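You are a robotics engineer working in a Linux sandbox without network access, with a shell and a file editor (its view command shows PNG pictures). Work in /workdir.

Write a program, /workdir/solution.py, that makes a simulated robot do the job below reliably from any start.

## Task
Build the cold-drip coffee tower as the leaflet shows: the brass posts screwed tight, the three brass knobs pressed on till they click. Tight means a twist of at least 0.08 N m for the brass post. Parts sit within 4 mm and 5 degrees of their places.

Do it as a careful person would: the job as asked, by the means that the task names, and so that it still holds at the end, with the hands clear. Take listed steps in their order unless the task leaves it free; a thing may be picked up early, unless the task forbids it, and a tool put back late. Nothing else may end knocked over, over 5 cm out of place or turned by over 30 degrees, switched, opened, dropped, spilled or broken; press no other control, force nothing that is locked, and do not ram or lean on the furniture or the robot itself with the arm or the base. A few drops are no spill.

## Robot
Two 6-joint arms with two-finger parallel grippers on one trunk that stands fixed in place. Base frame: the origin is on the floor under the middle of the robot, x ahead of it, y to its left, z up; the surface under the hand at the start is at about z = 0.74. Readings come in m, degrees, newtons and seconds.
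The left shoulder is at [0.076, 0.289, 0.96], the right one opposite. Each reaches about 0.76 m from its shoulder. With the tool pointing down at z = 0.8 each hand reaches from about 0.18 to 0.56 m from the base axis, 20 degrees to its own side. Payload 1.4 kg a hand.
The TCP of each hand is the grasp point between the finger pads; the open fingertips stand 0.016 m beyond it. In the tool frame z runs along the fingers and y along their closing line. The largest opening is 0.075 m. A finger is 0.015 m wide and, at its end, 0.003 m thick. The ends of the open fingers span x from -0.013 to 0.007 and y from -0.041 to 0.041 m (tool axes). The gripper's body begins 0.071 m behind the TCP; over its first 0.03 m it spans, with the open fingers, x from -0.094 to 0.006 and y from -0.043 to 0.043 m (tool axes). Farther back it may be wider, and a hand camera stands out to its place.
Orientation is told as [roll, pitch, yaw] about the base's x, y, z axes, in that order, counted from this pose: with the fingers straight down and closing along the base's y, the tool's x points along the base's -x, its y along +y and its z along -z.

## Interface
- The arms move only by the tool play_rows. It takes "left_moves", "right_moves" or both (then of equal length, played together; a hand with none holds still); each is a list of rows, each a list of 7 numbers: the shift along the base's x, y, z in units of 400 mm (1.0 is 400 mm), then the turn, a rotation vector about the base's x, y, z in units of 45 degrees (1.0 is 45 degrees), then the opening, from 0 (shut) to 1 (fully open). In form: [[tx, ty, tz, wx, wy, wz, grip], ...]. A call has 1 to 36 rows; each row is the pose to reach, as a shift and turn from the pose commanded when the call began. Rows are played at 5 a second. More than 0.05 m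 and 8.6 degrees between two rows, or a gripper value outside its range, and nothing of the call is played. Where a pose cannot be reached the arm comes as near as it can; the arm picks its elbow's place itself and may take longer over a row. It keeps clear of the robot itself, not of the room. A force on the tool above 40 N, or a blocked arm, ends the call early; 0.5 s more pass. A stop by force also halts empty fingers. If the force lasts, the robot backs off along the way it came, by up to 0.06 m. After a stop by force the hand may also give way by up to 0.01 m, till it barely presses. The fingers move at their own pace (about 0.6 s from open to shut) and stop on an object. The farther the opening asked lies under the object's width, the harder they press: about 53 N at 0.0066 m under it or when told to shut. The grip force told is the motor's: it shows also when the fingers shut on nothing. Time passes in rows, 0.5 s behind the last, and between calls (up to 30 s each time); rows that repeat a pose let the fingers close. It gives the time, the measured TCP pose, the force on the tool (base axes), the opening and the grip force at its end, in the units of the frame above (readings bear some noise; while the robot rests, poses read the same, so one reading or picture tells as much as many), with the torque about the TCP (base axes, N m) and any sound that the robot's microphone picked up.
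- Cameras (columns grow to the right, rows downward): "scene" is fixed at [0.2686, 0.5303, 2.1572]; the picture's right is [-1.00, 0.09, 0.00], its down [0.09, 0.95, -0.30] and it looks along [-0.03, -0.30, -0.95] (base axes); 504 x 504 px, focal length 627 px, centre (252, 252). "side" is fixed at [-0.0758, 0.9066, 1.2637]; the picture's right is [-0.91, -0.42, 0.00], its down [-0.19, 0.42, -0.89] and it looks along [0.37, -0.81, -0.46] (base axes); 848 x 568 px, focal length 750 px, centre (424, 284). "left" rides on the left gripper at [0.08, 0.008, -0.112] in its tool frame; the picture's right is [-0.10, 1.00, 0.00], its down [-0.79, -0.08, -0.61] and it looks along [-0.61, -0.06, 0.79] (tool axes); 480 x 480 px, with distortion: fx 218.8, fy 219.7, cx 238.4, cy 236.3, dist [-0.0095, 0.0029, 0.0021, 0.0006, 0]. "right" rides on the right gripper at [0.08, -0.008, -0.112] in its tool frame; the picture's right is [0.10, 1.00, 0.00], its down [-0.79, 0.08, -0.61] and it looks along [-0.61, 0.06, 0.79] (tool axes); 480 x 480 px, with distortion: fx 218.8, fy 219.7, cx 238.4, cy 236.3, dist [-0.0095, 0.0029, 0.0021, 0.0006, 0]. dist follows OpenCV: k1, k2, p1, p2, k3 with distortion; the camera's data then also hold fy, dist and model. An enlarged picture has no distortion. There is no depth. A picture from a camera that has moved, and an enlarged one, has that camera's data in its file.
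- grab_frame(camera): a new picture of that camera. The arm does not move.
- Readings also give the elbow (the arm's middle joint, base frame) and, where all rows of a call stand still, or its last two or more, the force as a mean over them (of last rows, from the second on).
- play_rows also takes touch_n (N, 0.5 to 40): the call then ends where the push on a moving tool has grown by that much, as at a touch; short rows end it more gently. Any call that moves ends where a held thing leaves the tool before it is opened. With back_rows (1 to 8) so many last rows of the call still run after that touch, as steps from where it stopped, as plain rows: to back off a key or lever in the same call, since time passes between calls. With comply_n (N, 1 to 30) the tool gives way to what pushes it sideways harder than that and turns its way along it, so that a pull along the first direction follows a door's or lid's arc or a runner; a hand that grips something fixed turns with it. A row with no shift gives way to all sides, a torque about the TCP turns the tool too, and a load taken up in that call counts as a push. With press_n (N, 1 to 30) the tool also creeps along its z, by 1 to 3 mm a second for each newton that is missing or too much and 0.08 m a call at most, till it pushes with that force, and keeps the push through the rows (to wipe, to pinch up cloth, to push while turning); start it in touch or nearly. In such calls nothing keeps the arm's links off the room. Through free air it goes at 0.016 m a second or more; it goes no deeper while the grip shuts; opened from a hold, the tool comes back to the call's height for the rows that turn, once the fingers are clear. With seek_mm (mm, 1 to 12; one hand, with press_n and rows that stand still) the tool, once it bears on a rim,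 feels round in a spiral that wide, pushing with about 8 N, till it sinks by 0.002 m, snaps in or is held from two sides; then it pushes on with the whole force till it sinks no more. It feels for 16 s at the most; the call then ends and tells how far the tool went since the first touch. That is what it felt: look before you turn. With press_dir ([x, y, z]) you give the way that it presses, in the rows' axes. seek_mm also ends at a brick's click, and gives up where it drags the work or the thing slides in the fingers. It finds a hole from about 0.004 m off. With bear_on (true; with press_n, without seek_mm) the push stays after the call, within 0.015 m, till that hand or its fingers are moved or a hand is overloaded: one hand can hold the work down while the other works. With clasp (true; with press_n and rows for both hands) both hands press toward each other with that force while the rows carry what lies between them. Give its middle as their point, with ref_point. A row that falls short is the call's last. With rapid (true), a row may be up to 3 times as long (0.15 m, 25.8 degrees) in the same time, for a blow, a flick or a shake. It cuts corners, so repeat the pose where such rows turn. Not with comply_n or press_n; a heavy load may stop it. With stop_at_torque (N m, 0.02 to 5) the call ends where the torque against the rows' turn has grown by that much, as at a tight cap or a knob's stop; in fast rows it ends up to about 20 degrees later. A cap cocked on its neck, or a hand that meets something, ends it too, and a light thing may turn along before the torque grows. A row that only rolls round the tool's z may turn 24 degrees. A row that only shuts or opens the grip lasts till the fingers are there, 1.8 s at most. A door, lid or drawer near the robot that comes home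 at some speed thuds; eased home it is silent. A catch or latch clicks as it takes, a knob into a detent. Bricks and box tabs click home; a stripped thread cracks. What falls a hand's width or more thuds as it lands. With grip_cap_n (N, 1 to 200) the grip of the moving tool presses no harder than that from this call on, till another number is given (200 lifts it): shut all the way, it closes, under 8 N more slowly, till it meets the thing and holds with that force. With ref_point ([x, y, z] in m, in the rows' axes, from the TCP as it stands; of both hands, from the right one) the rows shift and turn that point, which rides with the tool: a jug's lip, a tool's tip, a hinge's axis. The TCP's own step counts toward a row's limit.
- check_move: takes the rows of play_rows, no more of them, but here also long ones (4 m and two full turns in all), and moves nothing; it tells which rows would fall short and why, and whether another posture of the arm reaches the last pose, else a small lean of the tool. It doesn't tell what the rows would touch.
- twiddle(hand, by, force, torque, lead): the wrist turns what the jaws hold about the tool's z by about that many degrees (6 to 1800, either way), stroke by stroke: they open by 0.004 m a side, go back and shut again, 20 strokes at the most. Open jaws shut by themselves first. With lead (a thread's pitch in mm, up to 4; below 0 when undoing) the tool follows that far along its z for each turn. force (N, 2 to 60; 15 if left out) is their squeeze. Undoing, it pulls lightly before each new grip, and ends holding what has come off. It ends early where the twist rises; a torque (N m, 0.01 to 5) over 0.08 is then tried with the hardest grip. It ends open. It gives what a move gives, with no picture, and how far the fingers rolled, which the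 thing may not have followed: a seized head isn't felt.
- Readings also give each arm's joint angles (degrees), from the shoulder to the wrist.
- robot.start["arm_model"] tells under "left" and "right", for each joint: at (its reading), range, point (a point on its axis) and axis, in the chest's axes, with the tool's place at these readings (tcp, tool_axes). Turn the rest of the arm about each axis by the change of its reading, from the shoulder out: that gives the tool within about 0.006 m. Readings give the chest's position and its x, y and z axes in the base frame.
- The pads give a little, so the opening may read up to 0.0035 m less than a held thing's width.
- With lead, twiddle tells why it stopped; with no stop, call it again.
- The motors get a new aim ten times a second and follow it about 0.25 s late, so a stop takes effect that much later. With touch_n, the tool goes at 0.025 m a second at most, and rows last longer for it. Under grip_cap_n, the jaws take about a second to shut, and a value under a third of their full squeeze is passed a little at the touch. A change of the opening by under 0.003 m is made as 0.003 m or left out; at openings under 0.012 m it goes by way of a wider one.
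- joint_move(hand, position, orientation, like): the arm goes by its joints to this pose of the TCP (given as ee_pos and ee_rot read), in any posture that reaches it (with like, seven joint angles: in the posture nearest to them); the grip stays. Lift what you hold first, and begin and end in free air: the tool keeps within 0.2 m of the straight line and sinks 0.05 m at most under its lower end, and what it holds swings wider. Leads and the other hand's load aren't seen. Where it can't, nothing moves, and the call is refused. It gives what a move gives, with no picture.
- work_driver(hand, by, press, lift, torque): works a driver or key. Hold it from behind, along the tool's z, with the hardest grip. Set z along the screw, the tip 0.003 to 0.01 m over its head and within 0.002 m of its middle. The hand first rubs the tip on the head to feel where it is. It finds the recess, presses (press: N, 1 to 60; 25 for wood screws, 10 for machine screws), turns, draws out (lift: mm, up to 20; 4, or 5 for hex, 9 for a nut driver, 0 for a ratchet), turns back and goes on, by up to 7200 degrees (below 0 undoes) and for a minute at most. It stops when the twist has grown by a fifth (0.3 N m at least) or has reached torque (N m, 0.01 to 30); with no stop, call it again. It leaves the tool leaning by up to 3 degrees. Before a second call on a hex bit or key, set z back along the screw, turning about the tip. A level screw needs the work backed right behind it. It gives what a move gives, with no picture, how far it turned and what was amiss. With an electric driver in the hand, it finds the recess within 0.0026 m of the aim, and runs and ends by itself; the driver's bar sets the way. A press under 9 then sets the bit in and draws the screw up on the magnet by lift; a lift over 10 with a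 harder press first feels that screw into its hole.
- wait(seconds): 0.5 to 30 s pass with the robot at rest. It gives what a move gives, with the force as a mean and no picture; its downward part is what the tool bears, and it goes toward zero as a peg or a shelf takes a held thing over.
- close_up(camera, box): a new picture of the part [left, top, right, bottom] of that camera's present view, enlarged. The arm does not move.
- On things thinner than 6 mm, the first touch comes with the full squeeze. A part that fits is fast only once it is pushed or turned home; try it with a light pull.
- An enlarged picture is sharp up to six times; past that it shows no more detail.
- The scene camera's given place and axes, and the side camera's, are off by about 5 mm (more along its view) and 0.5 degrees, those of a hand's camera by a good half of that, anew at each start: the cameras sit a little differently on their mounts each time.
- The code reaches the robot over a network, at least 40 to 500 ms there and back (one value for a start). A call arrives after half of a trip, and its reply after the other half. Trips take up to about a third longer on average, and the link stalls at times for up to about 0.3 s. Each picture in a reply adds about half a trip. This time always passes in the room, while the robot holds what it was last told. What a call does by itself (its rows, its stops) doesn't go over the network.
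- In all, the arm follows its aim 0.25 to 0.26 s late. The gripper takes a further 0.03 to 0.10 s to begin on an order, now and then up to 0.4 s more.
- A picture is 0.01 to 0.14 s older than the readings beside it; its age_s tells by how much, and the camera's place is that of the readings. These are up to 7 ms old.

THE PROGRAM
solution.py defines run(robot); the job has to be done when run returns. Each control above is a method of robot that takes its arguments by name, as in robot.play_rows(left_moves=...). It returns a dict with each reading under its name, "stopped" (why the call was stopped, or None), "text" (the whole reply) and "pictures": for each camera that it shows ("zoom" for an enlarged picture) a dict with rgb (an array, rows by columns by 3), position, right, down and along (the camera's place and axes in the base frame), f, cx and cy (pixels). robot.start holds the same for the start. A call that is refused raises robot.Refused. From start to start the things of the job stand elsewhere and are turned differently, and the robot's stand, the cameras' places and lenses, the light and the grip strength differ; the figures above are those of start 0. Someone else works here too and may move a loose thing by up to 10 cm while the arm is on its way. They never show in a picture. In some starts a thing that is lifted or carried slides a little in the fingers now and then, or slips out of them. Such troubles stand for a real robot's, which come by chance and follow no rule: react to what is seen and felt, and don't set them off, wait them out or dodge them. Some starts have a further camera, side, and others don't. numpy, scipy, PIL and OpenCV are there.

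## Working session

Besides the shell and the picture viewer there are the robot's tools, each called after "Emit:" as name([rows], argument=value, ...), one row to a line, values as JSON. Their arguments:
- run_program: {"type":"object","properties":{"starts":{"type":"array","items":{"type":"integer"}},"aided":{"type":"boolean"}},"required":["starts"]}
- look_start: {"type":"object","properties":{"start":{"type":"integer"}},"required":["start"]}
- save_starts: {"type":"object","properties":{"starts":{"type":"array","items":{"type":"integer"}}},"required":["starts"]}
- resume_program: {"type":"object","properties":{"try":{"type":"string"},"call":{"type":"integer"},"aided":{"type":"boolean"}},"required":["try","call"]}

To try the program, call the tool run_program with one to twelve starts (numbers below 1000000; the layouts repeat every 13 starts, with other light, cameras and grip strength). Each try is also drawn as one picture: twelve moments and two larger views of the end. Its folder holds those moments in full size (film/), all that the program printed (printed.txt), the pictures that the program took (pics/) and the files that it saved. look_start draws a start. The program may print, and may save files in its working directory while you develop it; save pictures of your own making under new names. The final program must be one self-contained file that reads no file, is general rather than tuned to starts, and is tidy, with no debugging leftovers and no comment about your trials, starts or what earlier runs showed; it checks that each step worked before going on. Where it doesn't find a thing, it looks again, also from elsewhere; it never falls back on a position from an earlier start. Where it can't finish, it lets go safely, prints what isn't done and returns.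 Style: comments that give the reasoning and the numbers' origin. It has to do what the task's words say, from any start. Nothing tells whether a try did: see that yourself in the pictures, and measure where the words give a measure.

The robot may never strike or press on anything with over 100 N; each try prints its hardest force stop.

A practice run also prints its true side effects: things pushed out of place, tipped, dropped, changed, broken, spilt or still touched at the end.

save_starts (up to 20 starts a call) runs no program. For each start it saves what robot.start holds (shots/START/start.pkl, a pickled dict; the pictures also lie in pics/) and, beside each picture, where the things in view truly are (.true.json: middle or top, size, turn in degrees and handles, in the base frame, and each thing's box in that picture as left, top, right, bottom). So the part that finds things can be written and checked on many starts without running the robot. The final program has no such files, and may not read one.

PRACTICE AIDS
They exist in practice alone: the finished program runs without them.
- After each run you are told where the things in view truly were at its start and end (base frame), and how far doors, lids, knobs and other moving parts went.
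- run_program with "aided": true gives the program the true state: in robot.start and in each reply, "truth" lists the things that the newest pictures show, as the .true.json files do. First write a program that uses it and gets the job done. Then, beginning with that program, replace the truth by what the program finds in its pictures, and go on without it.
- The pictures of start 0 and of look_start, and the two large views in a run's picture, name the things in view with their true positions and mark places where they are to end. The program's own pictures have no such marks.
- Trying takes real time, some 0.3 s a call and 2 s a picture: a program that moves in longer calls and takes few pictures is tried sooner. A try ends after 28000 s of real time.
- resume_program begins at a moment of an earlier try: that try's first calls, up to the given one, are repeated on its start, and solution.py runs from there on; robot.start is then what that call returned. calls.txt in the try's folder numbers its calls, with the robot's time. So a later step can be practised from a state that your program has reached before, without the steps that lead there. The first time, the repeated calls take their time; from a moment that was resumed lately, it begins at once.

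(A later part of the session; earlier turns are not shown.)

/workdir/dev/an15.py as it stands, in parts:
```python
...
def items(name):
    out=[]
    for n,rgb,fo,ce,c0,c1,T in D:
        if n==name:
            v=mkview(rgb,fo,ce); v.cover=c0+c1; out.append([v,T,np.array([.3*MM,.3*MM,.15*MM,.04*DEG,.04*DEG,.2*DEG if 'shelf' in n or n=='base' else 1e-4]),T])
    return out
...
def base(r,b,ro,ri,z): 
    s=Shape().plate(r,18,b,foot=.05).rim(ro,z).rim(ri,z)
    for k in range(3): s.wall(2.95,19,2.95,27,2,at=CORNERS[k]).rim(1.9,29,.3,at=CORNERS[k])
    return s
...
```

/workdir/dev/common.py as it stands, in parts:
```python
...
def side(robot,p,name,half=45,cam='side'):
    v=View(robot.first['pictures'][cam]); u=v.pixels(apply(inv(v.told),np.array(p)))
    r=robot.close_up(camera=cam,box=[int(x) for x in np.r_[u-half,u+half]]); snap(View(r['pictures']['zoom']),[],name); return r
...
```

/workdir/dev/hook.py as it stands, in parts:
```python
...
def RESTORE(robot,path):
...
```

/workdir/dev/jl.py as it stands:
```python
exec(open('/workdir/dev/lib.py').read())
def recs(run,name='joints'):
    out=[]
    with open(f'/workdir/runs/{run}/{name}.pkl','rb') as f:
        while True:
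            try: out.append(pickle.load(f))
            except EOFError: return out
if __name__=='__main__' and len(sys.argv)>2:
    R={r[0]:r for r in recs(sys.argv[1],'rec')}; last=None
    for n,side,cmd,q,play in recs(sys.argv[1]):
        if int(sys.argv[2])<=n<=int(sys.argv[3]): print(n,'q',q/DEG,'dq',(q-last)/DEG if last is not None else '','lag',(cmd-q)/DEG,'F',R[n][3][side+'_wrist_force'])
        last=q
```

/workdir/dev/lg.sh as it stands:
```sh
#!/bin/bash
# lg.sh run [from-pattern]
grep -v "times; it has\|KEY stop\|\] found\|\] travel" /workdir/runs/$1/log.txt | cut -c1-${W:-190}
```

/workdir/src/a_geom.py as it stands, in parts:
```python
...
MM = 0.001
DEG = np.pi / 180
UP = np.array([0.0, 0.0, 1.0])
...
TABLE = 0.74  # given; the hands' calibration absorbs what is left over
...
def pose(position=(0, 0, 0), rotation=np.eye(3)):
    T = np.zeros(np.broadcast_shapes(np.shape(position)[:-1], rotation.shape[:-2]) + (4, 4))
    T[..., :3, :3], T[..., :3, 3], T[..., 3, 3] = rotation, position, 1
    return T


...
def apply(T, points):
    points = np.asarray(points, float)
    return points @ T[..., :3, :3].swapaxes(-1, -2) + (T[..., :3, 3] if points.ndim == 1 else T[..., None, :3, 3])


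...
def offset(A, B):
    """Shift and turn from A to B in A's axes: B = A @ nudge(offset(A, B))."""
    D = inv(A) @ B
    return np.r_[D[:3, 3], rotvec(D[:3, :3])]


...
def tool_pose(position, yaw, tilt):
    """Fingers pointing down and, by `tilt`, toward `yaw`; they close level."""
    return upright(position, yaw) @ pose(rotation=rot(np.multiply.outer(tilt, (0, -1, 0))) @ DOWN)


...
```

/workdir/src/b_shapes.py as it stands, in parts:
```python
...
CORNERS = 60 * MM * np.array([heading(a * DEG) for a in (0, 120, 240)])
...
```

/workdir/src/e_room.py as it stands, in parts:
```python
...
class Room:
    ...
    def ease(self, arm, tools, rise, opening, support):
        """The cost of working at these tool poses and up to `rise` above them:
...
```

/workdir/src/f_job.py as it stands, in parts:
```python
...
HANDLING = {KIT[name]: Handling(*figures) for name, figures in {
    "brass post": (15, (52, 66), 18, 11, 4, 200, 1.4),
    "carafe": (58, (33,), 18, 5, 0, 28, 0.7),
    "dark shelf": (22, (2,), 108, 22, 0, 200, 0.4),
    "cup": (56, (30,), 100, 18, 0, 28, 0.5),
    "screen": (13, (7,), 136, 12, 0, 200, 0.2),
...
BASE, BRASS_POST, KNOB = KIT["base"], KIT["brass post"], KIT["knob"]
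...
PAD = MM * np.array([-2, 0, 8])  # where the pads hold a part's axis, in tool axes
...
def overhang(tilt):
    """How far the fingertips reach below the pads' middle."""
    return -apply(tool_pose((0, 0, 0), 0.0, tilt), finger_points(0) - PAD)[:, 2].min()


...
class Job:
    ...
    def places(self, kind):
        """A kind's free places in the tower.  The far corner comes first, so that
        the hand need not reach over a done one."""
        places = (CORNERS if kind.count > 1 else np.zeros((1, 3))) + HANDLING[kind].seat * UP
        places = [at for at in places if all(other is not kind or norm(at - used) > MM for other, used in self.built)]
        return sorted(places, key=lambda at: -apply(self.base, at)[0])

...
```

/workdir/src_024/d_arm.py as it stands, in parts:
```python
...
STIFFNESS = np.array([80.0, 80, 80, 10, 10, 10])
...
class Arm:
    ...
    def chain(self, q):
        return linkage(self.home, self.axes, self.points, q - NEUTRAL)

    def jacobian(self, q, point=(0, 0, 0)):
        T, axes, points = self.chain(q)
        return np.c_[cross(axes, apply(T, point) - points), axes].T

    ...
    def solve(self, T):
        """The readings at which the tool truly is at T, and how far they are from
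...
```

```bash
cd /workdir; cat dev/an41.py | head -30; for r in 026_start67 026_start66 026_start70; do echo == $r; grep -a "TIGHTEN\|stroke\|proof\|  tower" runs/$r/log.txt | awk '/TIGHTEN/{n++} n==1' | tail -22 | cut -c1-170; done
```

```text
exec(open('/workdir/dev/lib.py').read())
import glob
for d in sorted(glob.glob(f'runs/{sys.argv[1]}_start*')):
    out=[]; 
    for f in sorted(glob.glob(d+'/ck*.pkl')):
        n,st,arms=pickle.load(open(f,'rb')); 
        if not out: y0=yaw_of(st['base'])
        out.append('%.1f'%(wrap(yaw_of(st['base'])-y0)/DEG))
    L=open(d+'/log.txt').read().split('==== checkpoint')[1:]
    print(d[-2:],' '.join(out),'| goes',' '.join(str(x.count('  land')) for x in L))
== 026_start67
[242 406]   stroke 1120 lag [ 0.08  2.14 -1.55  1.47  0.06  1.2 ] F [-5.2 -6.4  2.1] M [-0.15  0.22  0.08] w 14.4 g 30
[246 412]   tower 0.78 [ 0.11 -0.51 -1.35  0.06 -0.1  -0.05]
[249 416]   stroke 1149 lag [ 0.16 -0.4   0.59 -0.06  0.82  0.23] F [5.9 3.8 0.6] M [-0.15  0.1   0.06] w 14.4 g 29
[250 418]   stroke 1179 lag [ 0.35 -0.41  0.7  -0.18  0.83  0.61] F [-0.1  0.   1.1] M [-0.14 -0.05  0.08] w 14.4 g 29
[251 419]   stroke 1208 lag [ 0.25  1.36 -0.16  0.73  0.61  0.44] F [-5.  -5.   1.2] M [ 0.1  -0.22  0.1 ] w 14.4 g 29
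[252 421]   stroke 1238 lag [ 0.21  1.65 -0.6   0.83  0.43  0.52] F [-5.1 -5.8  1.7] M [-0.01  0.05  0.09] w 14.4 g 29
[253 422]   stroke 1260 lag [ 0.24  2.02 -1.28  1.22  0.36  0.94] F [-6.8 -8.3  2. ] M [0.04 0.09 0.06] w 14.4 g 29
[257 428]   tower 0.78 [ 0.05  0.01 -1.31  0.06 -0.11 -0.03]
[262 434]   stroke 1289 lag [ 0.17 -0.52  0.71  0.02  0.81  0.25] F [6.1 2.8 1.4] M [-0.21  0.08  0.08] w 14.1 g 31
[263 436]   stroke 1319 lag [ 0.22 -0.52  0.81  0.01  0.58  0.37] F [1.2 0.  1.5] M [-0.12  0.04  0.11] w 14.1 g 30
[264 437]   stroke 1348 lag [ 0.26  1.51 -0.7   1.61  0.31  0.55] F [-3.9 -3.3  2.2] M [-0.17  0.05  0.08] w 14.1 g 31
[265 438]   stroke 1378 lag [ 0.2   1.6  -0.75  1.3  -0.02  0.81] F [-6.  -6.2  1.7] M [0.06 0.01 0.14] w 14.1 g 31
[266 440]   stroke 1400 lag [ 0.26  1.83 -1.04  1.09 -0.01  0.95] F [-6.1 -7.2  0.8] M [-0.13 -0.03  0.07] w 14.1 g 30
[268 442]   proof lag [ 0.    2.35 -2.24  2.14  0.1   1.32] F [-4.5 -5.2  0.3] M [-0.2   0.27  0.06] w 14.1 g 55
[272 448]   tower 0.79 [ 0.02  0.24 -1.24  0.05 -0.09  0.04]
[275 452]   stroke 1429 lag [ 0.27 -0.71  1.09 -0.58  1.09  1.  ] F [5.9 2.3 1.4] M [-0.14  0.07  0.17] w 14.1 g 30
[277 455]   proof lag [ 0.32 -0.76  1.1  -0.54  1.11  1.05] F [5.5 1.6 1.2] M [-0.06 -0.02  0.12] w 14.1 g 56
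[281 460]   tower 0.78 [-0.08  0.23 -1.26  0.05 -0.1  -0.  ]
[284 465]   stroke 1459 lag [ 0.25 -0.6   0.8   0.02  1.31  1.62] F [7.1 1.1 2.1] M [ 0.03 -0.01  0.26] w 14.1 g 29
[286 467]   proof lag [ 0.44 -0.62  0.87 -0.7   1.17  1.67] F [ 2.4 -0.1  1.2] M [0.04 0.06 0.38] w 14.1 g 55
[291 472]   tower 0.51 [-1.52  4.44  0.08  0.03 -0.11  0.52] close 0.57 [ 0.01  0.01 -0.08]
[299 495]   tower 0.57 [ 3.06  1.38 -0.9   0.08  0.04 -0.52] close 0.61 [-0.07 -0.3  -0.67]
== 026_start66
[227 373]   stroke 1178 lag [ 0.15 -0.62  0.84  0.46 -0.11 -0.62] F [ 7.4 -3.6  2. ] M [-0.01  0.18  0.05] w 13.9 g 30
[228 374]   stroke 1200 lag [-0.12 -0.62  0.88  0.24 -0.03 -0.44] F [ 7.4 -5.2  0. ] M [-0.01  0.    0.06] w 14.1 g 30
[232 380]   tower 0.82 [-0.13 -0.31  0.03  0.16 -0.12 -0.07]
[234 383]   stroke 1230 lag [ 0.19  1.1  -0.04 -0.57 -0.14 -0.49] F [-0.9  0.6  0.7] M [0.15 0.09 0.07] w 14.1 g 28
[235 385]   stroke 1259 lag [ 0.22  1.31 -0.45 -0.21 -0.06 -0.64] F [-5.1  3.1  0.4] M [0.14 0.12 0.06] w 13.9 g 27
[236 386]   stroke 1289 lag [ 0.18  1.18 -0.24 -0.31 -0.15 -0.73] F [-6.2  3.2  2. ] M [0.19 0.1  0.08] w 13.9 g 28
[237 388]   stroke 1319 lag [ 0.11 -0.45  0.29  0.44 -0.22 -0.44] F [-4.4  1.4  0. ] M [ 0.01 -0.03  0.07] w 13.9 g 28
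[238 389]   stroke 1348 lag [ 0.05 -0.42  0.39  0.88 -0.28 -0.92] F [ 7.5 -4.7  1.4] M [0.04 0.09 0.05] w 13.9 g 28
[239 391]   stroke 1378 lag [ 0.11 -0.57  0.73  0.52 -0.03 -0.43] F [ 6.4 -5.5  1.3] M [0.1  0.03 0.06] w 13.9 g 28
[240 392]   stroke 1400 lag [-0.13 -0.67  0.93  0.3   0.05 -0.6 ] F [ 5.6 -4.2  1.3] M [ 0.   -0.03  0.03] w 13.9 g 28
[242 394]   proof lag [ 0.09 -0.79  0.94  0.12  0.23 -0.53] F [-2.4  1.5 -1.9] M [-0.07 -0.08  0.04] w 13.8 g 57
[246 400]   tower 0.82 [ 0.19  0.23  0.12  0.14 -0.11  0.02]
[248 404]   stroke 1430 lag [ 0.28  0.93  0.24 -0.76 -0.05 -0.88] F [-8.9  5.4  1.2] M [ 0.   -0.1   0.18] w 14.1 g 28
[250 406]   proof lag [ 0.08  1.42 -0.61 -0.31 -0.16 -1.22] F [-1.1 -0.2  3.4] M [0.24 0.   0.16] w 13.8 g 57
[254 411]   tower 0.82 [-0.3  -0.51 -0.06  0.09 -0.09 -0.03]
[257 415]   stroke 1459 lag [ 0.34  1.17 -0.15 -0.55 -0.13 -1.51] F [-5.2  3.1  1.2] M [0.09 0.03 0.18] w 13.9 g 28
[259 417]   proof lag [ 0.05  1.4  -0.53 -0.46 -0.34 -1.92] F [-5.7  3.8  0.4] M [0.09 0.07 0.3 ] w 13.8 g 57
[264 422]   tower 0.80 [ 0.3  -0.76 -0.75 -0.    0.1  -0.15] close 0.83 [ 0.05  0.08 -0.21]
[277 442]   tower 0.73 [-0.45  0.56 -0.09  0.   -0.13  0.2 ]
[282 446]   tower 0.73 [-0.93  0.18 -0.22  0.08 -0.05  0.19] close 0.75 [-0.1   0.06  0.12]
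[290 453]   tower 0.75 [ 0.73 -0.33  0.75  0.02 -0.1  -0.15] close 0.78 [-0.11  0.07  0.12]
[298 461]   tower 0.73 [-0.84 -0.38  0.14 -0.06 -0.02  0.2 ] close 0.76 [ 0.05 -0.1  -0.28]
== 026_start70
[214 375]   tower 0.78 [-0.03 -0.58 -0.23 -0.11 -0.02 -0.3 ]
[220 387]   stroke 1100 lag [-0.16 -0.68  0.8   0.38 -0.39  0.62] F [2.7 2.4 0.4] M [-0.13 -0.02  0.05] w 14.3 g 29
[224 393]   tower 0.79 [ 0.08 -0.1  -0.35 -0.11  0.01 -0.12]
[227 397]   stroke 1129 lag [ 0.02  0.97  0.07 -0.87 -0.39  0.8 ] F [-5.7 -4.2  0.4] M [ 0.13 -0.06  0.07] w 14.1 g 29
[228 399]   stroke 1159 lag [-0.34  1.33 -0.65 -0.39 -0.26  0.75] F [-4.8 -2.9  1.1] M [0.05 0.11 0.07] w 14.1 g 30
[229 400]   stroke 1188 lag [-0.23  0.95  0.06 -1.08 -0.04  0.58] F [-6.3 -3.1 -0.2] M [-0.04  0.07  0.06] w 14.1 g 29
[230 402]   stroke 1217 lag [-0.27 -0.69  0.75 -0.76  0.12  0.68] F [8.7 4.6 1.8] M [-0.04  0.18  0.07] w 14.1 g 29
[231 404]   stroke 1247 lag [-0.31 -0.54  0.46  0.41  0.18  0.72] F [2.6 2.1 0.2] M [0.01 0.   0.07] w 14.1 g 29
[232 405]   stroke 1276 lag [-0.33 -0.6   0.66  0.33  0.14  0.69] F [9.3 5.4 0.9] M [-0.08  0.07  0.03] w 14.1 g 29
[233 406]   stroke 1298 lag [-0.31 -0.49  0.44  0.6   0.28  0.6 ] F [6.2 3.6 1.3] M [-0.03  0.11  0.09] w 14.1 g 29
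[234 408]   stroke 1320 lag [ 0.11 -0.79  0.97  0.13 -0.08  0.62] F [6.  2.2 0. ] M [-0.04 -0.1   0.04] w 14.1 g 29
[236 410]   proof lag [-0.01 -0.56  0.6   0.49 -0.28  0.44] F [0.5 0.3 0.3] M [-0.19  0.06  0.06] w 13.9 g 53
[240 417]   tower 0.78 [-0.04  0.43 -0.52 -0.09  0.01  0.09]
[244 423]   stroke 1349 lag [ 0.04  0.8   0.32 -0.78 -0.42  0.34] F [-8.2 -5.3  0.3] M [ 0.14 -0.16  0.07] w 14.1 g 29
[245 424]   stroke 1379 lag [-0.12  1.13 -0.22 -0.49  0.07  0.52] F [-9.6 -6.   1.5] M [0.09 0.02 0.05] w 14.3 g 30
[246 426]   stroke 1408 lag [-0.24  1.3  -0.56 -0.26 -0.1   0.68] F [-6.7 -3.8 -0.5] M [0.01 0.04 0.1 ] w 14.3 g 29
[247 428]   stroke 1437 lag [-0.32  0.99  1.03 -0.61 -0.1   1.53] F [1.  0.4 3.4] M [-0.01  0.1   0.16] w 14.1 g 28
[249 430]   proof lag [-0.01  0.36  0.23 -0.06  0.37  1.57] F [ 1.5 -0.1  2.1] M [0.13 0.07 0.2 ] w 13.9 g 53
[254 434]   tower 0.79 [ 0.33 -0.55 -0.98 -0.06  0.22 -0.13] close 0.80 [ 0.06  0.07 -0.33]
[268 466]   tower 0.80 [ 0.12  0.59 -0.39  0.09 -0.   -0.09]
[273 470]   tower 0.81 [-0.05 -0.25 -0.87  0.14  0.01  0.05] close 0.82 [-0.04  0.05  0.09]
[281 479]   tower 0.77 [-0.14 -0.13 -0.19  0.07  0.01 -0.14] close 0.78 [ 0.04 -0.02 -0.  ]
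```

```bash
cd /workdir; python3 dev/an41.py 026 | cut -c1-70; python3 dev/an41.py 024 | cut -c1-70; cat > dev/an64.py <<'E'
import glob,re,sys
for d in sorted(glob.glob('runs/02[46]_start*')):
    L=open(d+'/log.txt').read().split('TIGHTEN')[1:]
    out=[]
    for x in L:
        x=x.split('INSPECT')[0]; tilt=x.split()[1][:4]
        ev=[]
        for l in x.split('\n'):
            m=re.search(r'(stroke (\d+)|proof) lag \[(.*?)\].*M \[(.*?)\]',l)
            if m:
                M=float(m[4].split()[2]); lag=abs(float(m[3].split()[5]))
                ev.append((m[2] or 'P',M,lag))
        k=next((i for i,e in enumerate(ev) if e[1]>0.125),len(ev)-2)
        out.append(f't{float(tilt):.0f} '+' '.join(f'{a}:{M*100:.0f}' for a,M,l in ev[k:][-7:]))
    print(d[-2:],' | '.join(out))
E
python3 dev/an64.py
```

```text
65 0.0 0.4 -0.1 -0.5 0.0 -0.3 -0.4 0.2 -0.3 -0.5 -0.2 -0.2 -0.1 -0.3 |
66 0.0 -0.3 0.0 0.1 0.1 0.2 0.2 0.3 -0.1 0.0 0.2 0.5 0.6 -0.1 0.2 0.3 
67 0.0 | goes 1
68 0.0 -0.9 -0.9 -1.4 -1.2 -1.2 -1.3 -1.3 -1.0 -1.2 -1.1 -1.0 -0.9 -1.
69 0.0 -0.5 -0.4 -0.5 -0.7 -0.6 -0.6 -0.6 -0.3 -0.5 -0.6 -0.6 -0.6 -0.
70 0.0 -0.4 -0.6 -0.1 -0.4 -0.2 -0.3 -0.2 -0.4 -0.2 -0.3 -0.3 -0.5 -0.
71 0.0 -0.4 -0.9 -0.6 -0.8 -0.7 -0.7 -0.7 -0.8 0.0 -0.8 -0.5 -0.1 -1.1
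72 0.0 0.1 -0.2 1.2 1.1 1.0 1.0 1.0 1.1 1.1 1.2 1.0 1.0 1.1 1.2 0.8 | 
73 0.0 -0.6 -1.3 -1.4 -1.6 -1.4 -1.5 -1.5 -2.0 -1.4 -1.7 -1.9 -1.5 -1.
74 0.0 -3.2 -3.2 -3.0 -3.2 -3.3 -3.3 -3.4 -3.5 -3.0 -3.1 -3.2 | goes 1
75 0.0 -0.4 0.1 0.7 0.8 0.9 | goes 1 1 1 1 1 0
76 0.0 -0.1 -0.1 -0.3 -0.3 -0.2 -0.4 -0.3 -0.3 -0.1 -0.3 -0.2 -0.3 -0.
52 0.0 0.2 0.1 -0.5 0.2 -0.2 -0.0 0.1 -0.2 0.0 0.1 -0.3 -0.2 -0.1 0.2 
53 0.0 0.0 0.2 -0.1 -0.2 -0.2 -0.3 -0.2 -0.3 -0.6 -0.2 -0.1 -0.0 -0.7 
54 0.0 -1.7 -0.8 -1.0 | goes 1 2 1 0
55 0.0 0.6 0.1 -0.4 -0.1 -0.0 -0.1 -0.2 -0.1 0.2 -0.2 0.4 0.3 0.0 0.1 
56 0.0 -2.6 -2.4 -2.1 -2.4 -2.2 -2.1 -2.2 -2.2 -1.5 -2.0 -2.4 -2.0 -2.
58 0.0 -0.8 -1.5 -1.5 -1.7 -1.7 -1.7 -1.7 -1.9 -1.6 -1.8 -1.7 -1.5 -1.
59 0.0 0.6 0.4 0.9 0.7 0.7 0.8 0.7 0.7 0.8 0.9 0.6 0.6 0.7 0.4 0.5 | g
60 0.0 -3.5 -5.0 -4.7 -5.1 -4.9 -5.0 -5.1 -5.2 -4.5 -4.7 -4.8 -4.4 -4.
61 0.0 -4.2 -7.5 -8.7 -8.9 -8.9 -9.0 -8.9 -9.1 -8.5 -8.6 -8.6 -9.1 -9.
62 0.0 -2.2 0.6 -0.4 -0.3 -0.1 -0.2 -0.0 -0.2 0.0 -0.2 -0.3 -0.3 0.1 |
63 0.0 0.1 -0.3 -0.2 -0.2 -0.3 -0.3 -0.5 -0.2 -0.2 -0.2 -0.2 -0.2 0.1 
64 0.0 -0.3 -0.7 -0.2 0.1 0.2 0.0 -0.0 -0.0 -0.0 0.0 0.3 0.4 0.3 0.2 0
52 t7 1540:23 P:31 | t7 1540:21 P:29 | t7 1540:22 P:34
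53 t7 1600:23 P:35 | t7 1540:18 P:19 | t7 1540:26 P:22
54 t30 980:7 1120:7 1260:8 1400:7 P:5 1540:24 P:33 | t7 1540:23 P:26 | t7 1540:17 P:27
55 t30 1100:14 P:7 1210:8 1320:9 P:9 1430:20 P:19 | t7 1540:13 P:18 1760:16 P:23 | t7 1530:19 P:18 1700:16 P:21
56 t7 1540:22 P:17 1760:22 P:26 | t7 1540:21 P:28 | t7 1540:19 P:25
58 t7 1540:21 P:25 | t7 1540:22 P:28 | t7 660:13 880:8 1100:4 1320:9 P:8 1540:18 P:29
59 t7 P:13 1540:17 P:28 | t7 1540:19 P:35 | t7 1610:20 P:33
60 t38 1440:20 P:24 | t22 1540:25 P:31 | t7 1540:23 P:28
61 t45 1430:17 P:18 1540:32 P:31 | t30 1540:29 P:21 | t7 1540:20 P:29
62 t38 1430:17 P:11 1560:22 P:32 | t7 1540:18 P:25 | t7 660:6 880:4 1100:4 1320:7 P:7 1540:19 P:27
63 t7 1440:16 P:27 | t7 1540:20 P:21 | t7 1540:19 P:22
64 t15 1430:13 P:13 1560:20 P:21 | t7 1540:21 P:20 | t7 1540:15 P:23
65 t7 1437:17 P:18 1467:14 1496:21 P:24 | t7 1349:5 1379:8 1408:4 1437:20 P:15 1467:17 P:25 | t7 1437:21 P:22
66 t7 1430:18 P:16 1459:18 P:30 | t7 1437:21 P:35 | t7 1437:22 P:18 1467:18 P:26
67 t38 1378:14 1400:7 P:6 1429:17 P:12 1459:26 P:38 | t30 140:28 P:35
68 t30 1320:7 P:7 1349:9 1379:11 1408:6 1430:22 P:21 | t7 1437:20 P:22 | t7 1440:20 P:8 1469:25 P:24
69 t7 1437:23 P:22 | t7 1437:23 P:24 | t7 1437:18 P:20
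70 t7 1437:16 P:20 | t7 1448:16 P:19 | t7 1320:6 P:5 1349:6 1379:7 1408:10 1437:21 P:24
71 t7 1379:15 1408:10 1437:12 1467:19 P:25 | t7 1437:17 P:14 1467:18 P:27 | t7 1437:20 P:16 1467:17 P:26
72 t7 1437:23 P:17 1467:21 P:29 | t7 1439:18 P:23 | t7 1439:23 P:31
73 t38 P:6 1348:8 1376:9 1398:8 1419:13 1440:20 P:35 | t22 1378:13 1400:8 P:-4 1429:19 P:18 1459:22 P:35 | t7 1320:10 P:4 1349:6 1379:11 1408:11 1437:23 P:19
74 t45 1379:9 1408:4 1430:20 P:16 1459:15 1489:26 P:38 | t30 1429:17 P:21 | t7 1437:19 P:19
75 t30 P:10 1348:7 1376:12 1398:9 1419:13 1440:24 P:19 | t7 1437:19 P:13 1467:21 P:28 | t7 1437:22 P:20
76 t7 1419:16 P:8 1449:15 1478:17 P:25 | t7 1437:17 P:16 1467:21 P:23 | t7 1437:18 P:19
```

```bash
cd /workdir; W=150 dev/lg.sh 026_start75 | grep -A9 "checkpoint 06" | head -12; n=$(grep -a "checkpoint 06" runs/026_start75/log.txt | sed 's/\[\([0-9]*\).*/\1/'); python3 dev/jl.py 026_start75 $n $((n+22)) | cut -c1-200; cat > dev/an65.py <<'E'
import glob,re,numpy as np
S={}
for d in sorted(glob.glob('runs/02[46]_start*')):
    k=0
    for l in open(d+'/log.txt'):
        m=re.search('checkpoint (\d+)',l)
        if m: k=int(m[1])
        m=re.search(r'\]   tower ([\d.]+)',l)
        if m: S.setdefault(k,[]).append((float(m[1]),d[-2:]))
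for k,v in S.items():
    a=np.array([x[0] for x in v]); print(k,len(a),np.percentile(a,[1,10,50]).round(2),sorted(v)[:4])
E
python3 dev/an65.py
```

```text
[809 1099] ==== checkpoint 06
[809 1099] PICK cup right cost 2.50 tilt 60 [604.79  79.65 740.  ] lean 0 
[814 1120] locate cup 0.43 [ 1.84 -2.8  -3.24  0.02 -0.   -0.  ] []
[825 1129]   settle 7.138861513922109
[825 1129] !! SETBACK Trouble('the fingers do not get round the cup')
[826 1131] PICK cup right cost 2.86 tilt 60 [606.64  76.85 736.76] lean 0 
[829 1138] locate cup 0.45 [-1.5   1.83  0.21  0.05  0.03 -0.  ] []
[840 1147]   settle 6.7916214125942815
[840 1147] !! SETBACK Trouble('the fingers do not get round the cup')
[841 1149] PICK cup right cost 2.73 tilt 60 [605.13  78.68 736.97] lean 0 
810 q [-74.57  -5.12 107.53  81.25  91.87   9.21] dq [-104.86  -38.37   23.25   43.85  -11.43  -16.59] lag [-0.3  -0.35  0.3   0.42 -0.52 -0.5 ] F [2.1, 3.0, 1.4]
811 q [ -8.67  22.23  75.38  51.06  60.69 -25.9 ] dq [ 65.9   27.35 -32.16 -30.19 -31.18 -35.11] lag [ 35.12  55.3  -42.84 -28.34 -12.88  -8.64] F [-3.0, 0.5, -0.1]
816 q [ 26.09  75.12  38.49  19.59  48.41 -35.3 ] dq [ 34.76  52.89 -36.88 -31.47 -12.28  -9.4 ] lag [ 0.04  0.02 -2.24  0.69  0.22  0.76] F [9.6, 4.3, -2.7]
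817 q [ 26.05  74.65  39.18  19.16  48.12 -35.01] dq [-0.04 -0.47  0.69 -0.43 -0.3   0.3 ] lag [ 0.04  0.47 -3.13  1.92 -0.64  0.61] F [9.7, 4.4, -3.9]
818 q [ 25.97  74.5   39.51  18.41  48.2  -34.4 ] dq [-0.08 -0.15  0.32 -0.75  0.09  0.61] lag [ 0.08  0.15 -2.18  0.75 -0.09  0.79] F [3.8, 0.6, -0.9]
819 q [ 25.64  78.88  37.86  17.16  47.3  -35.31] dq [-0.33  4.38 -1.65 -1.25 -0.9  -0.91] lag [-0.16  2.45 -4.77  2.68 -0.72 -0.29] F [-8.5, -3.2, 1.5]
820 q [ 25.65  78.85  37.8   14.97  47.01 -34.61] dq [ 0.   -0.03 -0.06 -2.19 -0.29  0.7 ] lag [-0.    0.03 -1.34  0.53 -0.62  0.34] F [9.3, 4.4, -0.9]
821 q [ 25.74  78.49  39.06  15.16  47.11 -34.31] dq [ 0.1  -0.36  1.26  0.19  0.09  0.3 ] lag [-0.1   0.36 -2.76  1.51 -0.09  0.61] F [-7.6, -4.2, -1.0]
822 q [ 25.73  78.38  39.36  14.17  47.21 -34.21] dq [-0.02 -0.11  0.3  -1.    0.1   0.1 ] lag [ 0.02  0.11 -1.95  1.   -0.1   0.52] F [8.4, 3.2, -2.5]
823 q [ 25.76  78.29  39.55  14.15  47.21 -34.11] dq [ 0.03 -0.09  0.19 -0.02  0.    0.1 ] lag [-0.03  0.09 -1.91  1.42 -0.    0.65] F [12.4, 4.8, -3.2]
824 q [ 25.73  77.98  40.4   13.91  47.19 -34.  ] dq [-0.03 -0.31  0.85 -0.24 -0.03  0.11] lag [ 0.03  0.31 -2.52  1.62  0.03  0.56] F [12.7, 5.8, -2.8]
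825 q [ 25.69  77.97  40.69  13.31  47.19 -33.7 ] dq [-0.04 -0.01  0.3  -0.6   0.    0.3 ] lag [ 0.04  0.01 -1.98  0.6  -0.    0.35] F [-0.2, 0.4, -0.7]
826 q [ 25.62  70.85  40.51  20.59  47.21 -34.  ] dq [-0.07 -7.11 -0.18  7.28  0.02 -0.31] lag [ 0.07 -0.18 -2.84  2.03 -0.02  0.31] F [-1.1, 0.7, -2.4]
827 q [ 25.7   75.97  35.37  21.98  47.41 -35.7 ] dq [ 0.08  5.12 -5.14  1.39  0.19 -1.7 ] lag [ 0.43  2.22 -3.48  0.96  0.18  0.83] F [-7.4, -4.4, 2.1]
831 q [ 25.56  75.91  36.18  19.67  46.23 -34.91] dq [-0.14 -0.06  0.81 -2.31 -1.18  0.79] lag [ 0.15 -0.25 -0.18 -0.14 -0.76  0.84] F [8.9, 3.5, -0.3]
1 371 [0.73 0.78 0.82] [(0.51, '67'), (0.57, '67'), (0.6, '67'), (0.72, '66')]
2 303 [0.7  0.74 0.78] [(0.69, '55'), (0.7, '56'), (0.7, '56'), (0.7, '56')]
3 286 [0.72 0.74 0.77] [(0.71, '72'), (0.72, '54'), (0.72, '55'), (0.72, '55')]
4 67 [0.66 0.7  0.74] [(0.66, '53'), (0.66, '55'), (0.67, '53'), (0.67, '55')]
5 66 [0.64 0.65 0.72] [(0.63, '53'), (0.64, '66'), (0.65, '53'), (0.65, '58')]
6 63 [0.57 0.6  0.66] [(0.56, '56'), (0.58, '56'), (0.58, '66'), (0.59, '56')]
7 63 [0.56 0.6  0.66] [(0.56, '71'), (0.56, '71'), (0.56, '71'), (0.59, '58')]
8 92 [0.61 0.63 0.68] [(0.58, '55'), (0.61, '73'), (0.62, '65'), (0.62, '65')]
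9 64 [0.57 0.62 0.66] [(0.56, '55'), (0.57, '55'), (0.59, '66'), (0.59, '66')]
10 64 [0.62 0.65 0.68] [(0.62, '52'), (0.62, '53'), (0.63, '52'), (0.64, '55')]
11 72 [0.58 0.59 0.64] [(0.57, '64'), (0.58, '58'), (0.58, '64'), (0.58, '66')]
12 76 [0.54 0.57 0.61] [(0.53, '56'), (0.54, '62'), (0.56, '56'), (0.56, '56')]
13 65 [0.55 0.58 0.61] [(0.54, '62'), (0.56, '55'), (0.57, '53'), (0.57, '55')]
14 72 [0.57 0.59 0.64] [(0.57, '52'), (0.57, '56'), (0.57, '59'), (0.58, '52')]
15 54 [0.52 0.53 0.58] [(0.51, '53'), (0.52, '53'), (0.52, '53'), (0.53, '56')]
16 55 [0.49 0.52 0.57] [(0.47, '63'), (0.5, '63'), (0.51, '72'), (0.51, '76')]/workdir/dev/an65.py:6: SyntaxWarning: invalid escape sequence '\d'
  m=re.search('checkpoint (\d+)',l)
```

```bash
cd /workdir; cat > dev/an66.py <<'E'
exec(open('/workdir/dev/lib.py').read())
import re
for d in sorted(_g.glob('runs/02[46]_start*')):
    L=open(d+'/log.txt').read(); out=[]
    for k in (12,13,14):
        if f'checkpoint {k}' not in L: continue
        x=L.split(f'checkpoint {k}')[1].split('checkpoint')[0]
        t=re.findall(r'PICK knob (\w)\w+ cost \S+ tilt (\S+)',x)
        p=re.findall(r'push (\d+) ',x.split('HEARD snap')[0]+(x.split('HEARD snap')[1].split('\n')[1] if 'HEARD snap' in x else ''))
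        out.append(f"{t[-1] if t else ''} {'snap' if 'HEARD snap' in x else 'NO'} {p[-1:] } {'HOME' if 'PRESS HOME' in x else ''}")
    job=RESTORE(None,_g.glob(d+'/ck01_*')[0])
    r=[min(norm((apply(job.base,c)-a.errors[:3]-a.shoulder)[:2]) for a in job.arms) for c in CORNERS]
    print(d[-2:],int(d[-2:])%13,np.sort(r)[::-1].round(3)*1e3,' | '.join(out).replace("'",''))
E
python3 dev/an66.py; W=150 dev/lg.sh 026_start74 | grep -A32 "checkpoint 12" | grep "push\|PICK\|SETB\|INSP"
```

```text
52 0 [395. 312. 307.] (r, 23) snap [17]  | (r, 30) snap [23]  | (r, 30) snap [17] 
53 1 [480. 427. 377.] (r, 38) snap [20]  | (r, 30) snap [23]  | (r, 38) snap [20] 
54 2 [519. 446. 438.] 
55 3 [541. 485. 438.] (l, 38) snap [17]  | (l, 23) snap [23]  | (r, 30) snap [23] 
56 4 [457. 451. 361.] (r, 23) snap [20]  | (r, 23) snap [23]  | (r, 30) snap [20] 
58 6 [435. 425. 338.] (r, 23) snap [17]  | (r, 23) snap [23]  | (l, 30) snap [17] 
59 7 [408. 325. 319.] (r, 23) snap [23]  | (r, 15) snap [20]  | (l, 30) snap [23] 
60 8 [545. 507. 451.] (r, 38) snap [20]  | (r, 38) snap [20]  | (r, 38) snap [20] 
61 9 [573. 521. 470.] (r, 38) snap [16]  | (r, 38) snap [17]  | (l, 52) snap [27] 
62 10 [538. 464. 442.] (l, 45) snap [27]  | (r, 52) snap [12]  |  NO [] 
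63 11 [475. 407. 376.] (l, 30) snap [20]  | (l, 23) snap [23]  | (r, 30) snap [20] 
64 12 [500. 430. 402.] (r, 30) snap [25]  | (r, 23) snap [20]  | (r, 30) snap [20] 
65 0 [395. 311. 307.] (r, 22) snap [18]  | (r, 30) snap [18]  |  NO [] 
66 1 [481. 428. 378.] (r, 38) snap [20]  | (r, 30) snap [17]  | (r, 38) snap [18] 
67 2 [520. 447. 438.] 
68 3 [541. 486. 438.] (l, 38) snap [17]  | (l, 22) snap [18]  | (r, 30) snap [18] 
69 4 [457. 451. 361.] (r, 22) snap [18]  | (r, 22) snap [20]  | (r, 30) snap [16] 
70 5 [469. 459. 372.] (r, 30) snap [17]  | (r, 22) snap [22]  | (r, 22) snap [25] 
71 6 [436. 426. 338.] (r, 22) snap [25]  | (r, 22) snap [18]  | (r, 22) snap [15] 
72 7 [408. 325. 319.] (r, 22) snap [22]  | (r, 15) snap [25]  | (r, 22) snap [25] 
73 8 [545. 506. 451.] (r, 38) snap [19]  | (r, 37) snap [28] HOME | (r, 37) snap [23] 
74 9 [573. 521. 470.] (r, 45) NO [15] 
75 10 [539. 464. 443.] 
76 11 [475. 407. 376.] (l, 30) snap [25]  | (l, 22) snap [22]  | (r, 38) snap [22] HOME
[849 1320] PICK knob right cost 0.64 tilt 45 [375.55   5.07 740.  ] lean 0 
[877 1372]   push 8 [-1.65 -0.7  -2.22] F [-2.7 -1.1  6.4] M [ 0.04 -0.07 -0.04] w 16.5 g 59
[878 1373]   push 10 [-1.92 -0.49 -2.27] F [5.4 1.9 9.3] M [ 0.01  0.02 -0.03] w 16.5 g 59
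[879 1374]   push 13 [-3.03 -0.93 -3.62] F [ 1.1  0.2 10. ] M [ 0.11 -0.04 -0.01] w 16.5 g 60
[880 1376]   push 15 [-3.62 -1.28 -4.85] F [ 1.9  0.1 13.3] M [0.13 0.   0.06] w 16.5 g 60
[881 1377]   push 10 [-2.49 -0.76 -2.23] F [-5.5 -2.3  5.5] M [ 0.08 -0.09  0.  ] w 16.5 g 60
[882 1378]   push 15 [-3.83 -1.09 -5.23] F [ 3.2  0.6 14. ] M [ 0.13 -0.07  0.06] w 16.5 g 59
[888 1383] INSPECT knob 0.63 [-0.26 -0.04  1.6   0.13 -0.24 -0.  ]
[888 1383] !! SETBACK Trouble('neither hand can press the knob')
[893 1393] INSPECT knob 0.63 [-0.24  0.13  1.45  0.1  -0.07 -0.  ]
[893 1393] !! SETBACK Trouble('neither hand can press the knob')
[898 1401] INSPECT knob 0.64 [-0.2   0.1   1.45  0.07 -0.05 -0.  ]
[898 1401] !! SETBACK Trouble('neither hand can press the knob')
[903 1410] INSPECT knob 0.64 [-0.23  0.14  1.45  0.06 -0.11 -0.  ]
[903 1410] !! SETBACK Trouble('neither hand can press the knob')
[908 1419] INSPECT knob 0.64 [-0.19  0.13  1.43  0.14 -0.03 -0.  ]
[908 1419] !! SETBACK Trouble('neither hand can press the knob')
```

```bash
cd /workdir; grep -a "STOPPED" runs/*/log.txt | grep -av "left the tool" | cut -c1-200 | head -20; W=150 dev/lg.sh 024_start62 | grep -A50 "checkpoint 12" | grep "push\|PICK\|SETB\|INSP\|STOP\|HEARD" | head -30
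```

```text
runs/016_start4/log.txt:[633 1146] !! STOPPED play_rows stopped in row 2 (left hand): the arm was blocked; the commanded pose is now the measured one
runs/016_start4/log.txt:[635 1149] !! STOPPED play_rows stopped in row 6 (left hand): the arm was blocked; the commanded pose is now the measured one
runs/016_start4/log.txt:[637 1152] !! STOPPED play_rows stopped in row 6 (left hand): the arm was blocked; the commanded pose is now the measured one
runs/016_start6/log.txt:[585 1115] !! STOPPED play_rows stopped in row 2 (left hand): the force on the tool passed its limit at 60 N (the readings are from after the stop); the commanded pose is now t
runs/016_start6/log.txt:[608 1157] !! STOPPED play_rows stopped in row 2 (right hand): the force on the tool passed its limit at 45 N (the readings are from after the stop); the commanded pose is now 
runs/017_start39/log.txt:[586 929] !! STOPPED stopped in row 5 (right hand): the force on the tool passed its limit at 46 N (the reading
runs/017_start50/log.txt:[655 1212] !! STOPPED stopped in row 2 (right hand): the arm was blocked; the commanded pose is now the measured
runs/024_start61/log.txt:[981 1598] !! STOPPED stopped in row 2 (left hand): the arm was blocked; the commanded pose is now the measured 
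runs/024_start62/log.txt:[1079 1433] !! STOPPED stopped in row 2 (left hand): the arm was blocked; the commanded pose is now the measured 
runs/024_start62/log.txt:[1226 1594] !! STOPPED stopped in row 2 (right hand): the arm was blocked; the commanded pose is now the measured
[1040 1385] PICK knob left cost 0.66 tilt 45 tip 5 [ 470.52 -226.19  740.  ]
[1076 1429]   push 8 [-0.43  0.28 -1.85] F [-0.2 -0.3  7.3] M [ 0.   -0.09 -0.05] w 16.8 g 51
[1077 1430]   push 11 [-1.39  1.07 -2.84] F [-2.   2.1  7.7] M [-0.08 -0.21 -0.02] w 16.8 g 52
[1078 1431]   push 13 [-1.69  1.12 -3.25] F [ 0.7  0.4 11. ] M [-0.03 -0.11  0.  ] w 16.8 g 51
[1079 1433] !! STOPPED stopped in row 2 (left hand): the arm was blocked; the commanded pose is now the measured 
[1086 1437] INSPECT knob 0.61 [-0.21  0.15  1.    0.15 -0.21 -0.  ]
[1093 1449]   push 8 [-0.54  0.49 -2.88] F [-3.2  1.   5.6] M [-0.04 -0.08 -0.02] w 8.0 g 0
[1094 1450]   push 11 [-0.8   2.   -3.45] F [-5.6  2.3  5.8] M [ 0.01 -0.18  0.01] w 8.0 g 0
[1095 1451]   push 14 [-0.75  1.86 -4.27] F [ 3.9 -1.2 13.1] M [ 0.   -0.11 -0.04] w 8.0 g 0
[1096 1452]   push 17 [-0.54  2.21 -6.17] F [-2.6  0.6 15.3] M [-0.06 -0.09 -0.05] w 8.2 g 2
[1097 1453]   push 20 [-1.25  2.44 -6.4 ] F [ 2.5 -1.1 17.5] M [-0.04 -0.14 -0.06] w 8.2 g 1
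[1098 1454]   push 24 [-1.01  3.25 -7.11] F [ 0.4 -0.2 18.3] M [-0.01 -0.2   0.02] w 8.2 g 1
[1099 1455] !! HEARD snap
[1099 1455]   push 27 [-2.66  3.71 -9.52] F [-3.4  2.1 19.2] M [-0.04 -0.31  0.  ] w 8.2 g 2
[1104 1459] INSPECT knob 0.47 [-0.15  0.51 -0.01 -0.11 -0.2   0.  ]
[1104 1459] PICK knob right cost 1.71 tilt 52 tip 5 [ 556.45 -268.58  740.  ]
[1119 1487] !! STOPPED stopped in row 1 (right hand): the held thing left the tool; the commanded pose is now the
[1120 1488] !! SETBACK Lost('the right hand has lost what it held')
[1198 1549] PICK knob right cost 1.71 tilt 52 tip 5 [ 560.9  -268.27  740.  ]
[1223 1590]   push 8 [-1.33 -1.14 -2.9 ] F [-0.2 -1.4  6.8] M [ 0.07 -0.03  0.  ] w 16.6 g 51
```

```bash
cd /workdir; python3 dev/jl.py 024_start62 1076 1080 | cut -c1-250 | sed 's/dq.*lag/lag/'; python3 dev/jl.py 024_start62 1223 1227 | sed 's/dq.*lag/lag/'; python3 dev/jl.py 024_start61 978 982 | sed 's/dq.*lag/lag/';  python3 dev/jl.py 026_start74 878 883 | sed 's/dq.*lag/lag/'; cat > dev/an67.py <<'E'
exec(open('/workdir/dev/lib.py').read())
for run in ['026_start74','026_start73','026_start75','026_start68']:
    job=RESTORE(None,_g.glob(f'runs/{run}/ck01_*')[0])
    for k in list(HANDLING)[:7]:
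        job.built+=[(k,at) for at in job.places(k)]
    job.loose=[p for p in job.loose if p.kind.name in('tank','lid')]
    for at in job.places(KNOB):
      out=[]
      for arm in job.arms:
        room=job.room(arm)
        for rise in (0.03,0.015,0.005):
            best=(0,0,0,0)
            for tilt in DEG*np.arange(0,61,2.5):
                tools=job.base@pose(at)@tool_pose((6*MM+overhang(tilt))*UP,DEG*np.arange(0,360,5),tilt)@pose(-PAD)
                cost=room.ease(arm,tools,rise,0.033,TABLE+at[2]); q=arm.solve(tools)[0]
                for qq,c in zip(q,cost):
                    if c<np.inf:
                        m=12*DEG/abs(arm.jacobian(qq)[2]/STIFFNESS).max()
                        if m>best[0]: best=(m,tilt/DEG,c,qq[4]/DEG)
            out.append('%s%.0f: %.0fN t%.0f c%.1f J5 %.0f'%(arm.side[0],rise*1e3,*best))
      print(run[-2:],' | '.join(out))
E
python3 dev/an67.py
```

```text
1076 q [25.72 25.41 88.9  22.2  92.99  3.8 ] lag [-0.05  2.92  1.27  6.73 -0.26  0.08] F [-0.2, -0.3, 7.3]
1077 q [25.72 25.64 88.39 23.17 93.09  3.7 ] lag [-0.05  4.46  1.97  8.37 -0.42  0.17] F [-2.0, 2.1, 7.7]
1078 q [25.71 25.65 88.43 23.2  93.    3.8 ] lag [-0.04  4.53  2.64  9.05 -0.77  0.43] F [0.7, 0.4, 11.0]
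1079 q [25.68 25.51 88.68 21.08 93.11  3.9 ] lag [-0.    5.59  3.1  13.15 -0.55 -0.04] F [0.0, -0.1, 0.0]
1223 q [48.84 48.15 52.61 26.59 93.69  2.6 ] lag [-0.13  3.27  2.28  6.82 -0.13  0.1 ] F [-0.2, -1.4, 6.8]
1224 q [48.75 48.07 52.79 26.7  93.71  2.7 ] lag [-0.34  3.29  2.76  8.12  0.17  0.01] F [0.2, 0.5, 7.2]
1225 q [48.8  48.19 52.87 26.78 93.5   2.7 ] lag [-0.09  5.16  2.81 10.14 -0.07  0.01] F [-3.8, -3.8, 9.9]
1226 q [48.83 48.03 52.59 26.38 93.79  2.7 ] lag [-0.13  5.26  3.75 12.63 -0.04  0.  ] F [1.2, 0.0, 1.0]
978 q [44.11 29.09 84.61 14.61 95.1   3.6 ] lag [ 0.02  3.67  2.49  8.03 -0.25 -0.08] F [-2.3, 2.2, 7.4]
979 q [44.21 29.1  84.63 14.92 95.2   3.6 ] lag [-0.08  3.65  3.67  9.84 -0.05 -0.07] F [2.3, -0.9, 10.6]
980 q [44.18 29.1  84.88 14.68 95.11  3.7 ] lag [-0.05  4.53  4.09 12.22 -0.46 -0.17] F [2.5, -2.5, 12.9]
981 q [44.13 28.87 84.78 13.   95.29  3.6 ] lag [ 0.    5.64  4.33 16.03 -0.35 -0.43] F [0.3, -0.5, 1.1]
878 q [ 23.96  39.17  63.83  33.5   80.11 -16.9 ] lag [0.04 2.96 2.8  6.79 0.74 0.12] F [5.4, 1.9, 9.3]
879 q [ 24.01  39.21  63.89  33.78  80.1  -16.9 ] lag [-0.    3.89  3.43  8.42  0.91  0.17] F [1.1, 0.2, 10.0]
880 q [ 24.07  39.26  63.95  33.92  80.21 -17.  ] lag [-0.06  4.8   4.04 10.19  1.37 -0.03] F [1.9, 0.1, 13.3]
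881 q [ 23.93  39.34  63.36  34.15  80.09 -17.  ] lag [0.07 2.73 2.71 6.04 0.75 0.22] F [-5.5, -2.3, 5.5]
882 q [ 24.1   39.42  63.69  34.19  80.3  -16.8 ] lag [-0.1   4.65  4.82  9.92  1.28  0.13] F [3.2, 0.6, 14.0]
883 q [ 23.98  38.84  63.93  32.81  80.31 -17.2 ] lag [ 0.09 -0.86  0.56 -0.92  0.02 -0.17] F [8.4, 3.6, 2.9]
74 l30: 16N t60 c1.1 J5 46 | l15: 17N t60 c1.6 J5 136 | l5: 18N t60 c2.0 J5 42 | r30: 24N t55 c1.3 J5 139 | r15: 25N t52 c1.3 J5 137 | r5: 26N t50 c1.8 J5 134
74 l30: 34N t38 c2.6 J5 123 | l15: 34N t38 c1.0 J5 123 | l5: 34N t38 c1.6 J5 124 | r30: 30N t42 c1.5 J5 128 | r15: 32N t40 c1.3 J5 126 | r5: 33N t38 c1.6 J5 123
74 l30: 24N t55 c2.5 J5 138 | l15: 25N t52 c2.5 J5 136 | l5: 25N t52 c1.3 J5 136 | r30: 37N t35 c0.6 J5 122 | r15: 37N t35 c0.5 J5 122 | r5: 37N t35 c0.5 J5 122
73 l30: 20N t60 c1.2 J5 140 | l15: 21N t58 c1.1 J5 44 | l5: 23N t60 c2.0 J5 38 | r30: 33N t40 c2.4 J5 120 | r15: 33N t42 c1.2 J5 125 | r5: 33N t42 c0.8 J5 125
73 l30: 36N t38 c1.3 J5 57 | l15: 36N t38 c0.9 J5 57 | l5: 36N t38 c0.8 J5 57 | r30: 33N t40 c1.8 J5 121 | r15: 33N t40 c2.6 J5 123 | r5: 33N t40 c1.3 J5 123
73 l30: 34N t40 c1.0 J5 57 | l15: 34N t40 c0.6 J5 57 | l5: 34N t40 c0.6 J5 57 | r30: 41N t35 c0.7 J5 120 | r15: 41N t35 c0.6 J5 120 | r5: 41N t35 c0.6 J5 120
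75 l30: 34N t42 c0.8 J5 57 | l15: 34N t40 c2.4 J5 57 | l5: 34N t40 c1.2 J5 57 | r30: 19N t60 c2.5 J5 42 | r15: 21N t60 c2.0 J5 144 | r5: 21N t60 c1.2 J5 144
75 l30: 39N t38 c0.6 J5 59 | l15: 39N t38 c0.5 J5 59 | l5: 39N t38 c0.5 J5 59 | r30: 15N t58 c2.0 J5 129 | r15: 16N t60 c1.3 J5 135 | r5: 16N t60 c0.9 J5 135
75 l30: 42N t35 c0.6 J5 61 | l15: 42N t35 c0.6 J5 61 | l5: 42N t35 c0.5 J5 61 | r30: 30N t45 c2.5 J5 51 | r15: 33N t42 c1.8 J5 53 | r5: 33N t42 c1.1 J5 53
68 l30: 32N t42 c1.6 J5 53 | l15: 33N t40 c1.4 J5 56 | l5: 33N t40 c0.9 J5 56 | r30: 20N t60 c1.5 J5 138 | r15: 22N t60 c1.2 J5 40 | r5: 23N t58 c2.0 J5 42
68 l30: 41N t32 c0.7 J5 60 | l15: 41N t32 c0.6 J5 60 | l5: 41N t32 c0.6 J5 60 | r30: 26N t52 c2.5 J5 46 | r15: 26N t48 c1.3 J5 53 | r5: 28N t45 c2.3 J5 55
68 l30: 37N t35 c0.9 J5 58 | l15: 37N t35 c0.7 J5 58 | l5: 37N t35 c0.6 J5 58 | r30: 36N t38 c0.8 J5 57 | r15: 36N t38 c0.7 J5 57 | r5: 36N t38 c0.6 J5 57
```

```bash
cd /workdir; cat > dev/an68.py <<'E'
exec(open('/workdir/dev/jl.py').read().split("if __name__")[0])
import re
rows=[]
for d in sorted(_g.glob('runs/02[46]_start*'))+['runs/017_start50']:
    run=d[5:]; L=open(d+'/log.txt').read()
    ns=[int(x) for x in re.findall(r'\[(\d+) \d+\]   push',L)]; st=[int(x) for x in re.findall(r'\[(\d+) \d+\] !! STOPPED.*blocked',L)]
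    if not ns or not os.path.exists(d+'/joints.pkl'): continue
    job=RESTORE(None,_g.glob(d+'/ck01_*')[0]); last=None
    for n,side,cmd,q,play in recs(run):
        if n in ns or n in st:
            a=job.arms[side=='right']; qq=last if n in st else q
            o=offset(a.chain(qq)[0],a.chain(cmd)[0]); rows.append((norm(o[:3])*1e3,norm(o[3:])/DEG,abs(cmd-qq).max()/DEG,n in st,run[-2:],n))
        last=q
rows.sort(reverse=True)
for r in rows[:26]: print('%.0f mm %.1f deg joint %.1f'%r[:3],*r[3:])
print([r for r in rows[26:] if r[3]])
E
python3 dev/an68.py; sed -n '1079,1080p' runs/024_start62/calls.txt | cut -c1-300
```

```text
130 mm 24.0 deg joint 14.3 True 61 981
121 mm 23.7 deg joint 12.1 False 66 796
119 mm 20.8 deg joint 12.2 True 62 1226
118 mm 23.1 deg joint 11.4 False 60 843
115 mm 22.3 deg joint 10.5 False 73 1008
115 mm 24.0 deg joint 9.3 False 61 1067
115 mm 20.9 deg joint 12.2 False 61 980
114 mm 23.9 deg joint 9.5 False 61 1012
114 mm 23.8 deg joint 9.6 False 61 1040
112 mm 22.7 deg joint 9.7 False 62 1099
112 mm 21.8 deg joint 10.7 False 73 1006
111 mm 23.1 deg joint 10.5 False 64 821
111 mm 21.4 deg joint 10.6 False 60 880
108 mm 19.4 deg joint 9.9 False 74 882
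108 mm 18.1 deg joint 10.1 False 62 1225
107 mm 22.1 deg joint 10.1 False 64 802
105 mm 21.9 deg joint 8.6 False 61 1011
105 mm 19.1 deg joint 10.2 False 74 880
105 mm 21.7 deg joint 8.4 False 61 1066
105 mm 20.6 deg joint 7.7 False 73 1031
105 mm 19.8 deg joint 11.0 True 62 1079
105 mm 20.5 deg joint 10.5 False 53 732
104 mm 20.6 deg joint 10.6 False 76 830
104 mm 20.2 deg joint 10.0 False 76 828
104 mm 21.4 deg joint 8.6 False 61 1039
101 mm 20.2 deg joint 8.9 False 62 1098
[]
1079 1432.6 s play_rows
1080 1433.4 s joint_move
```

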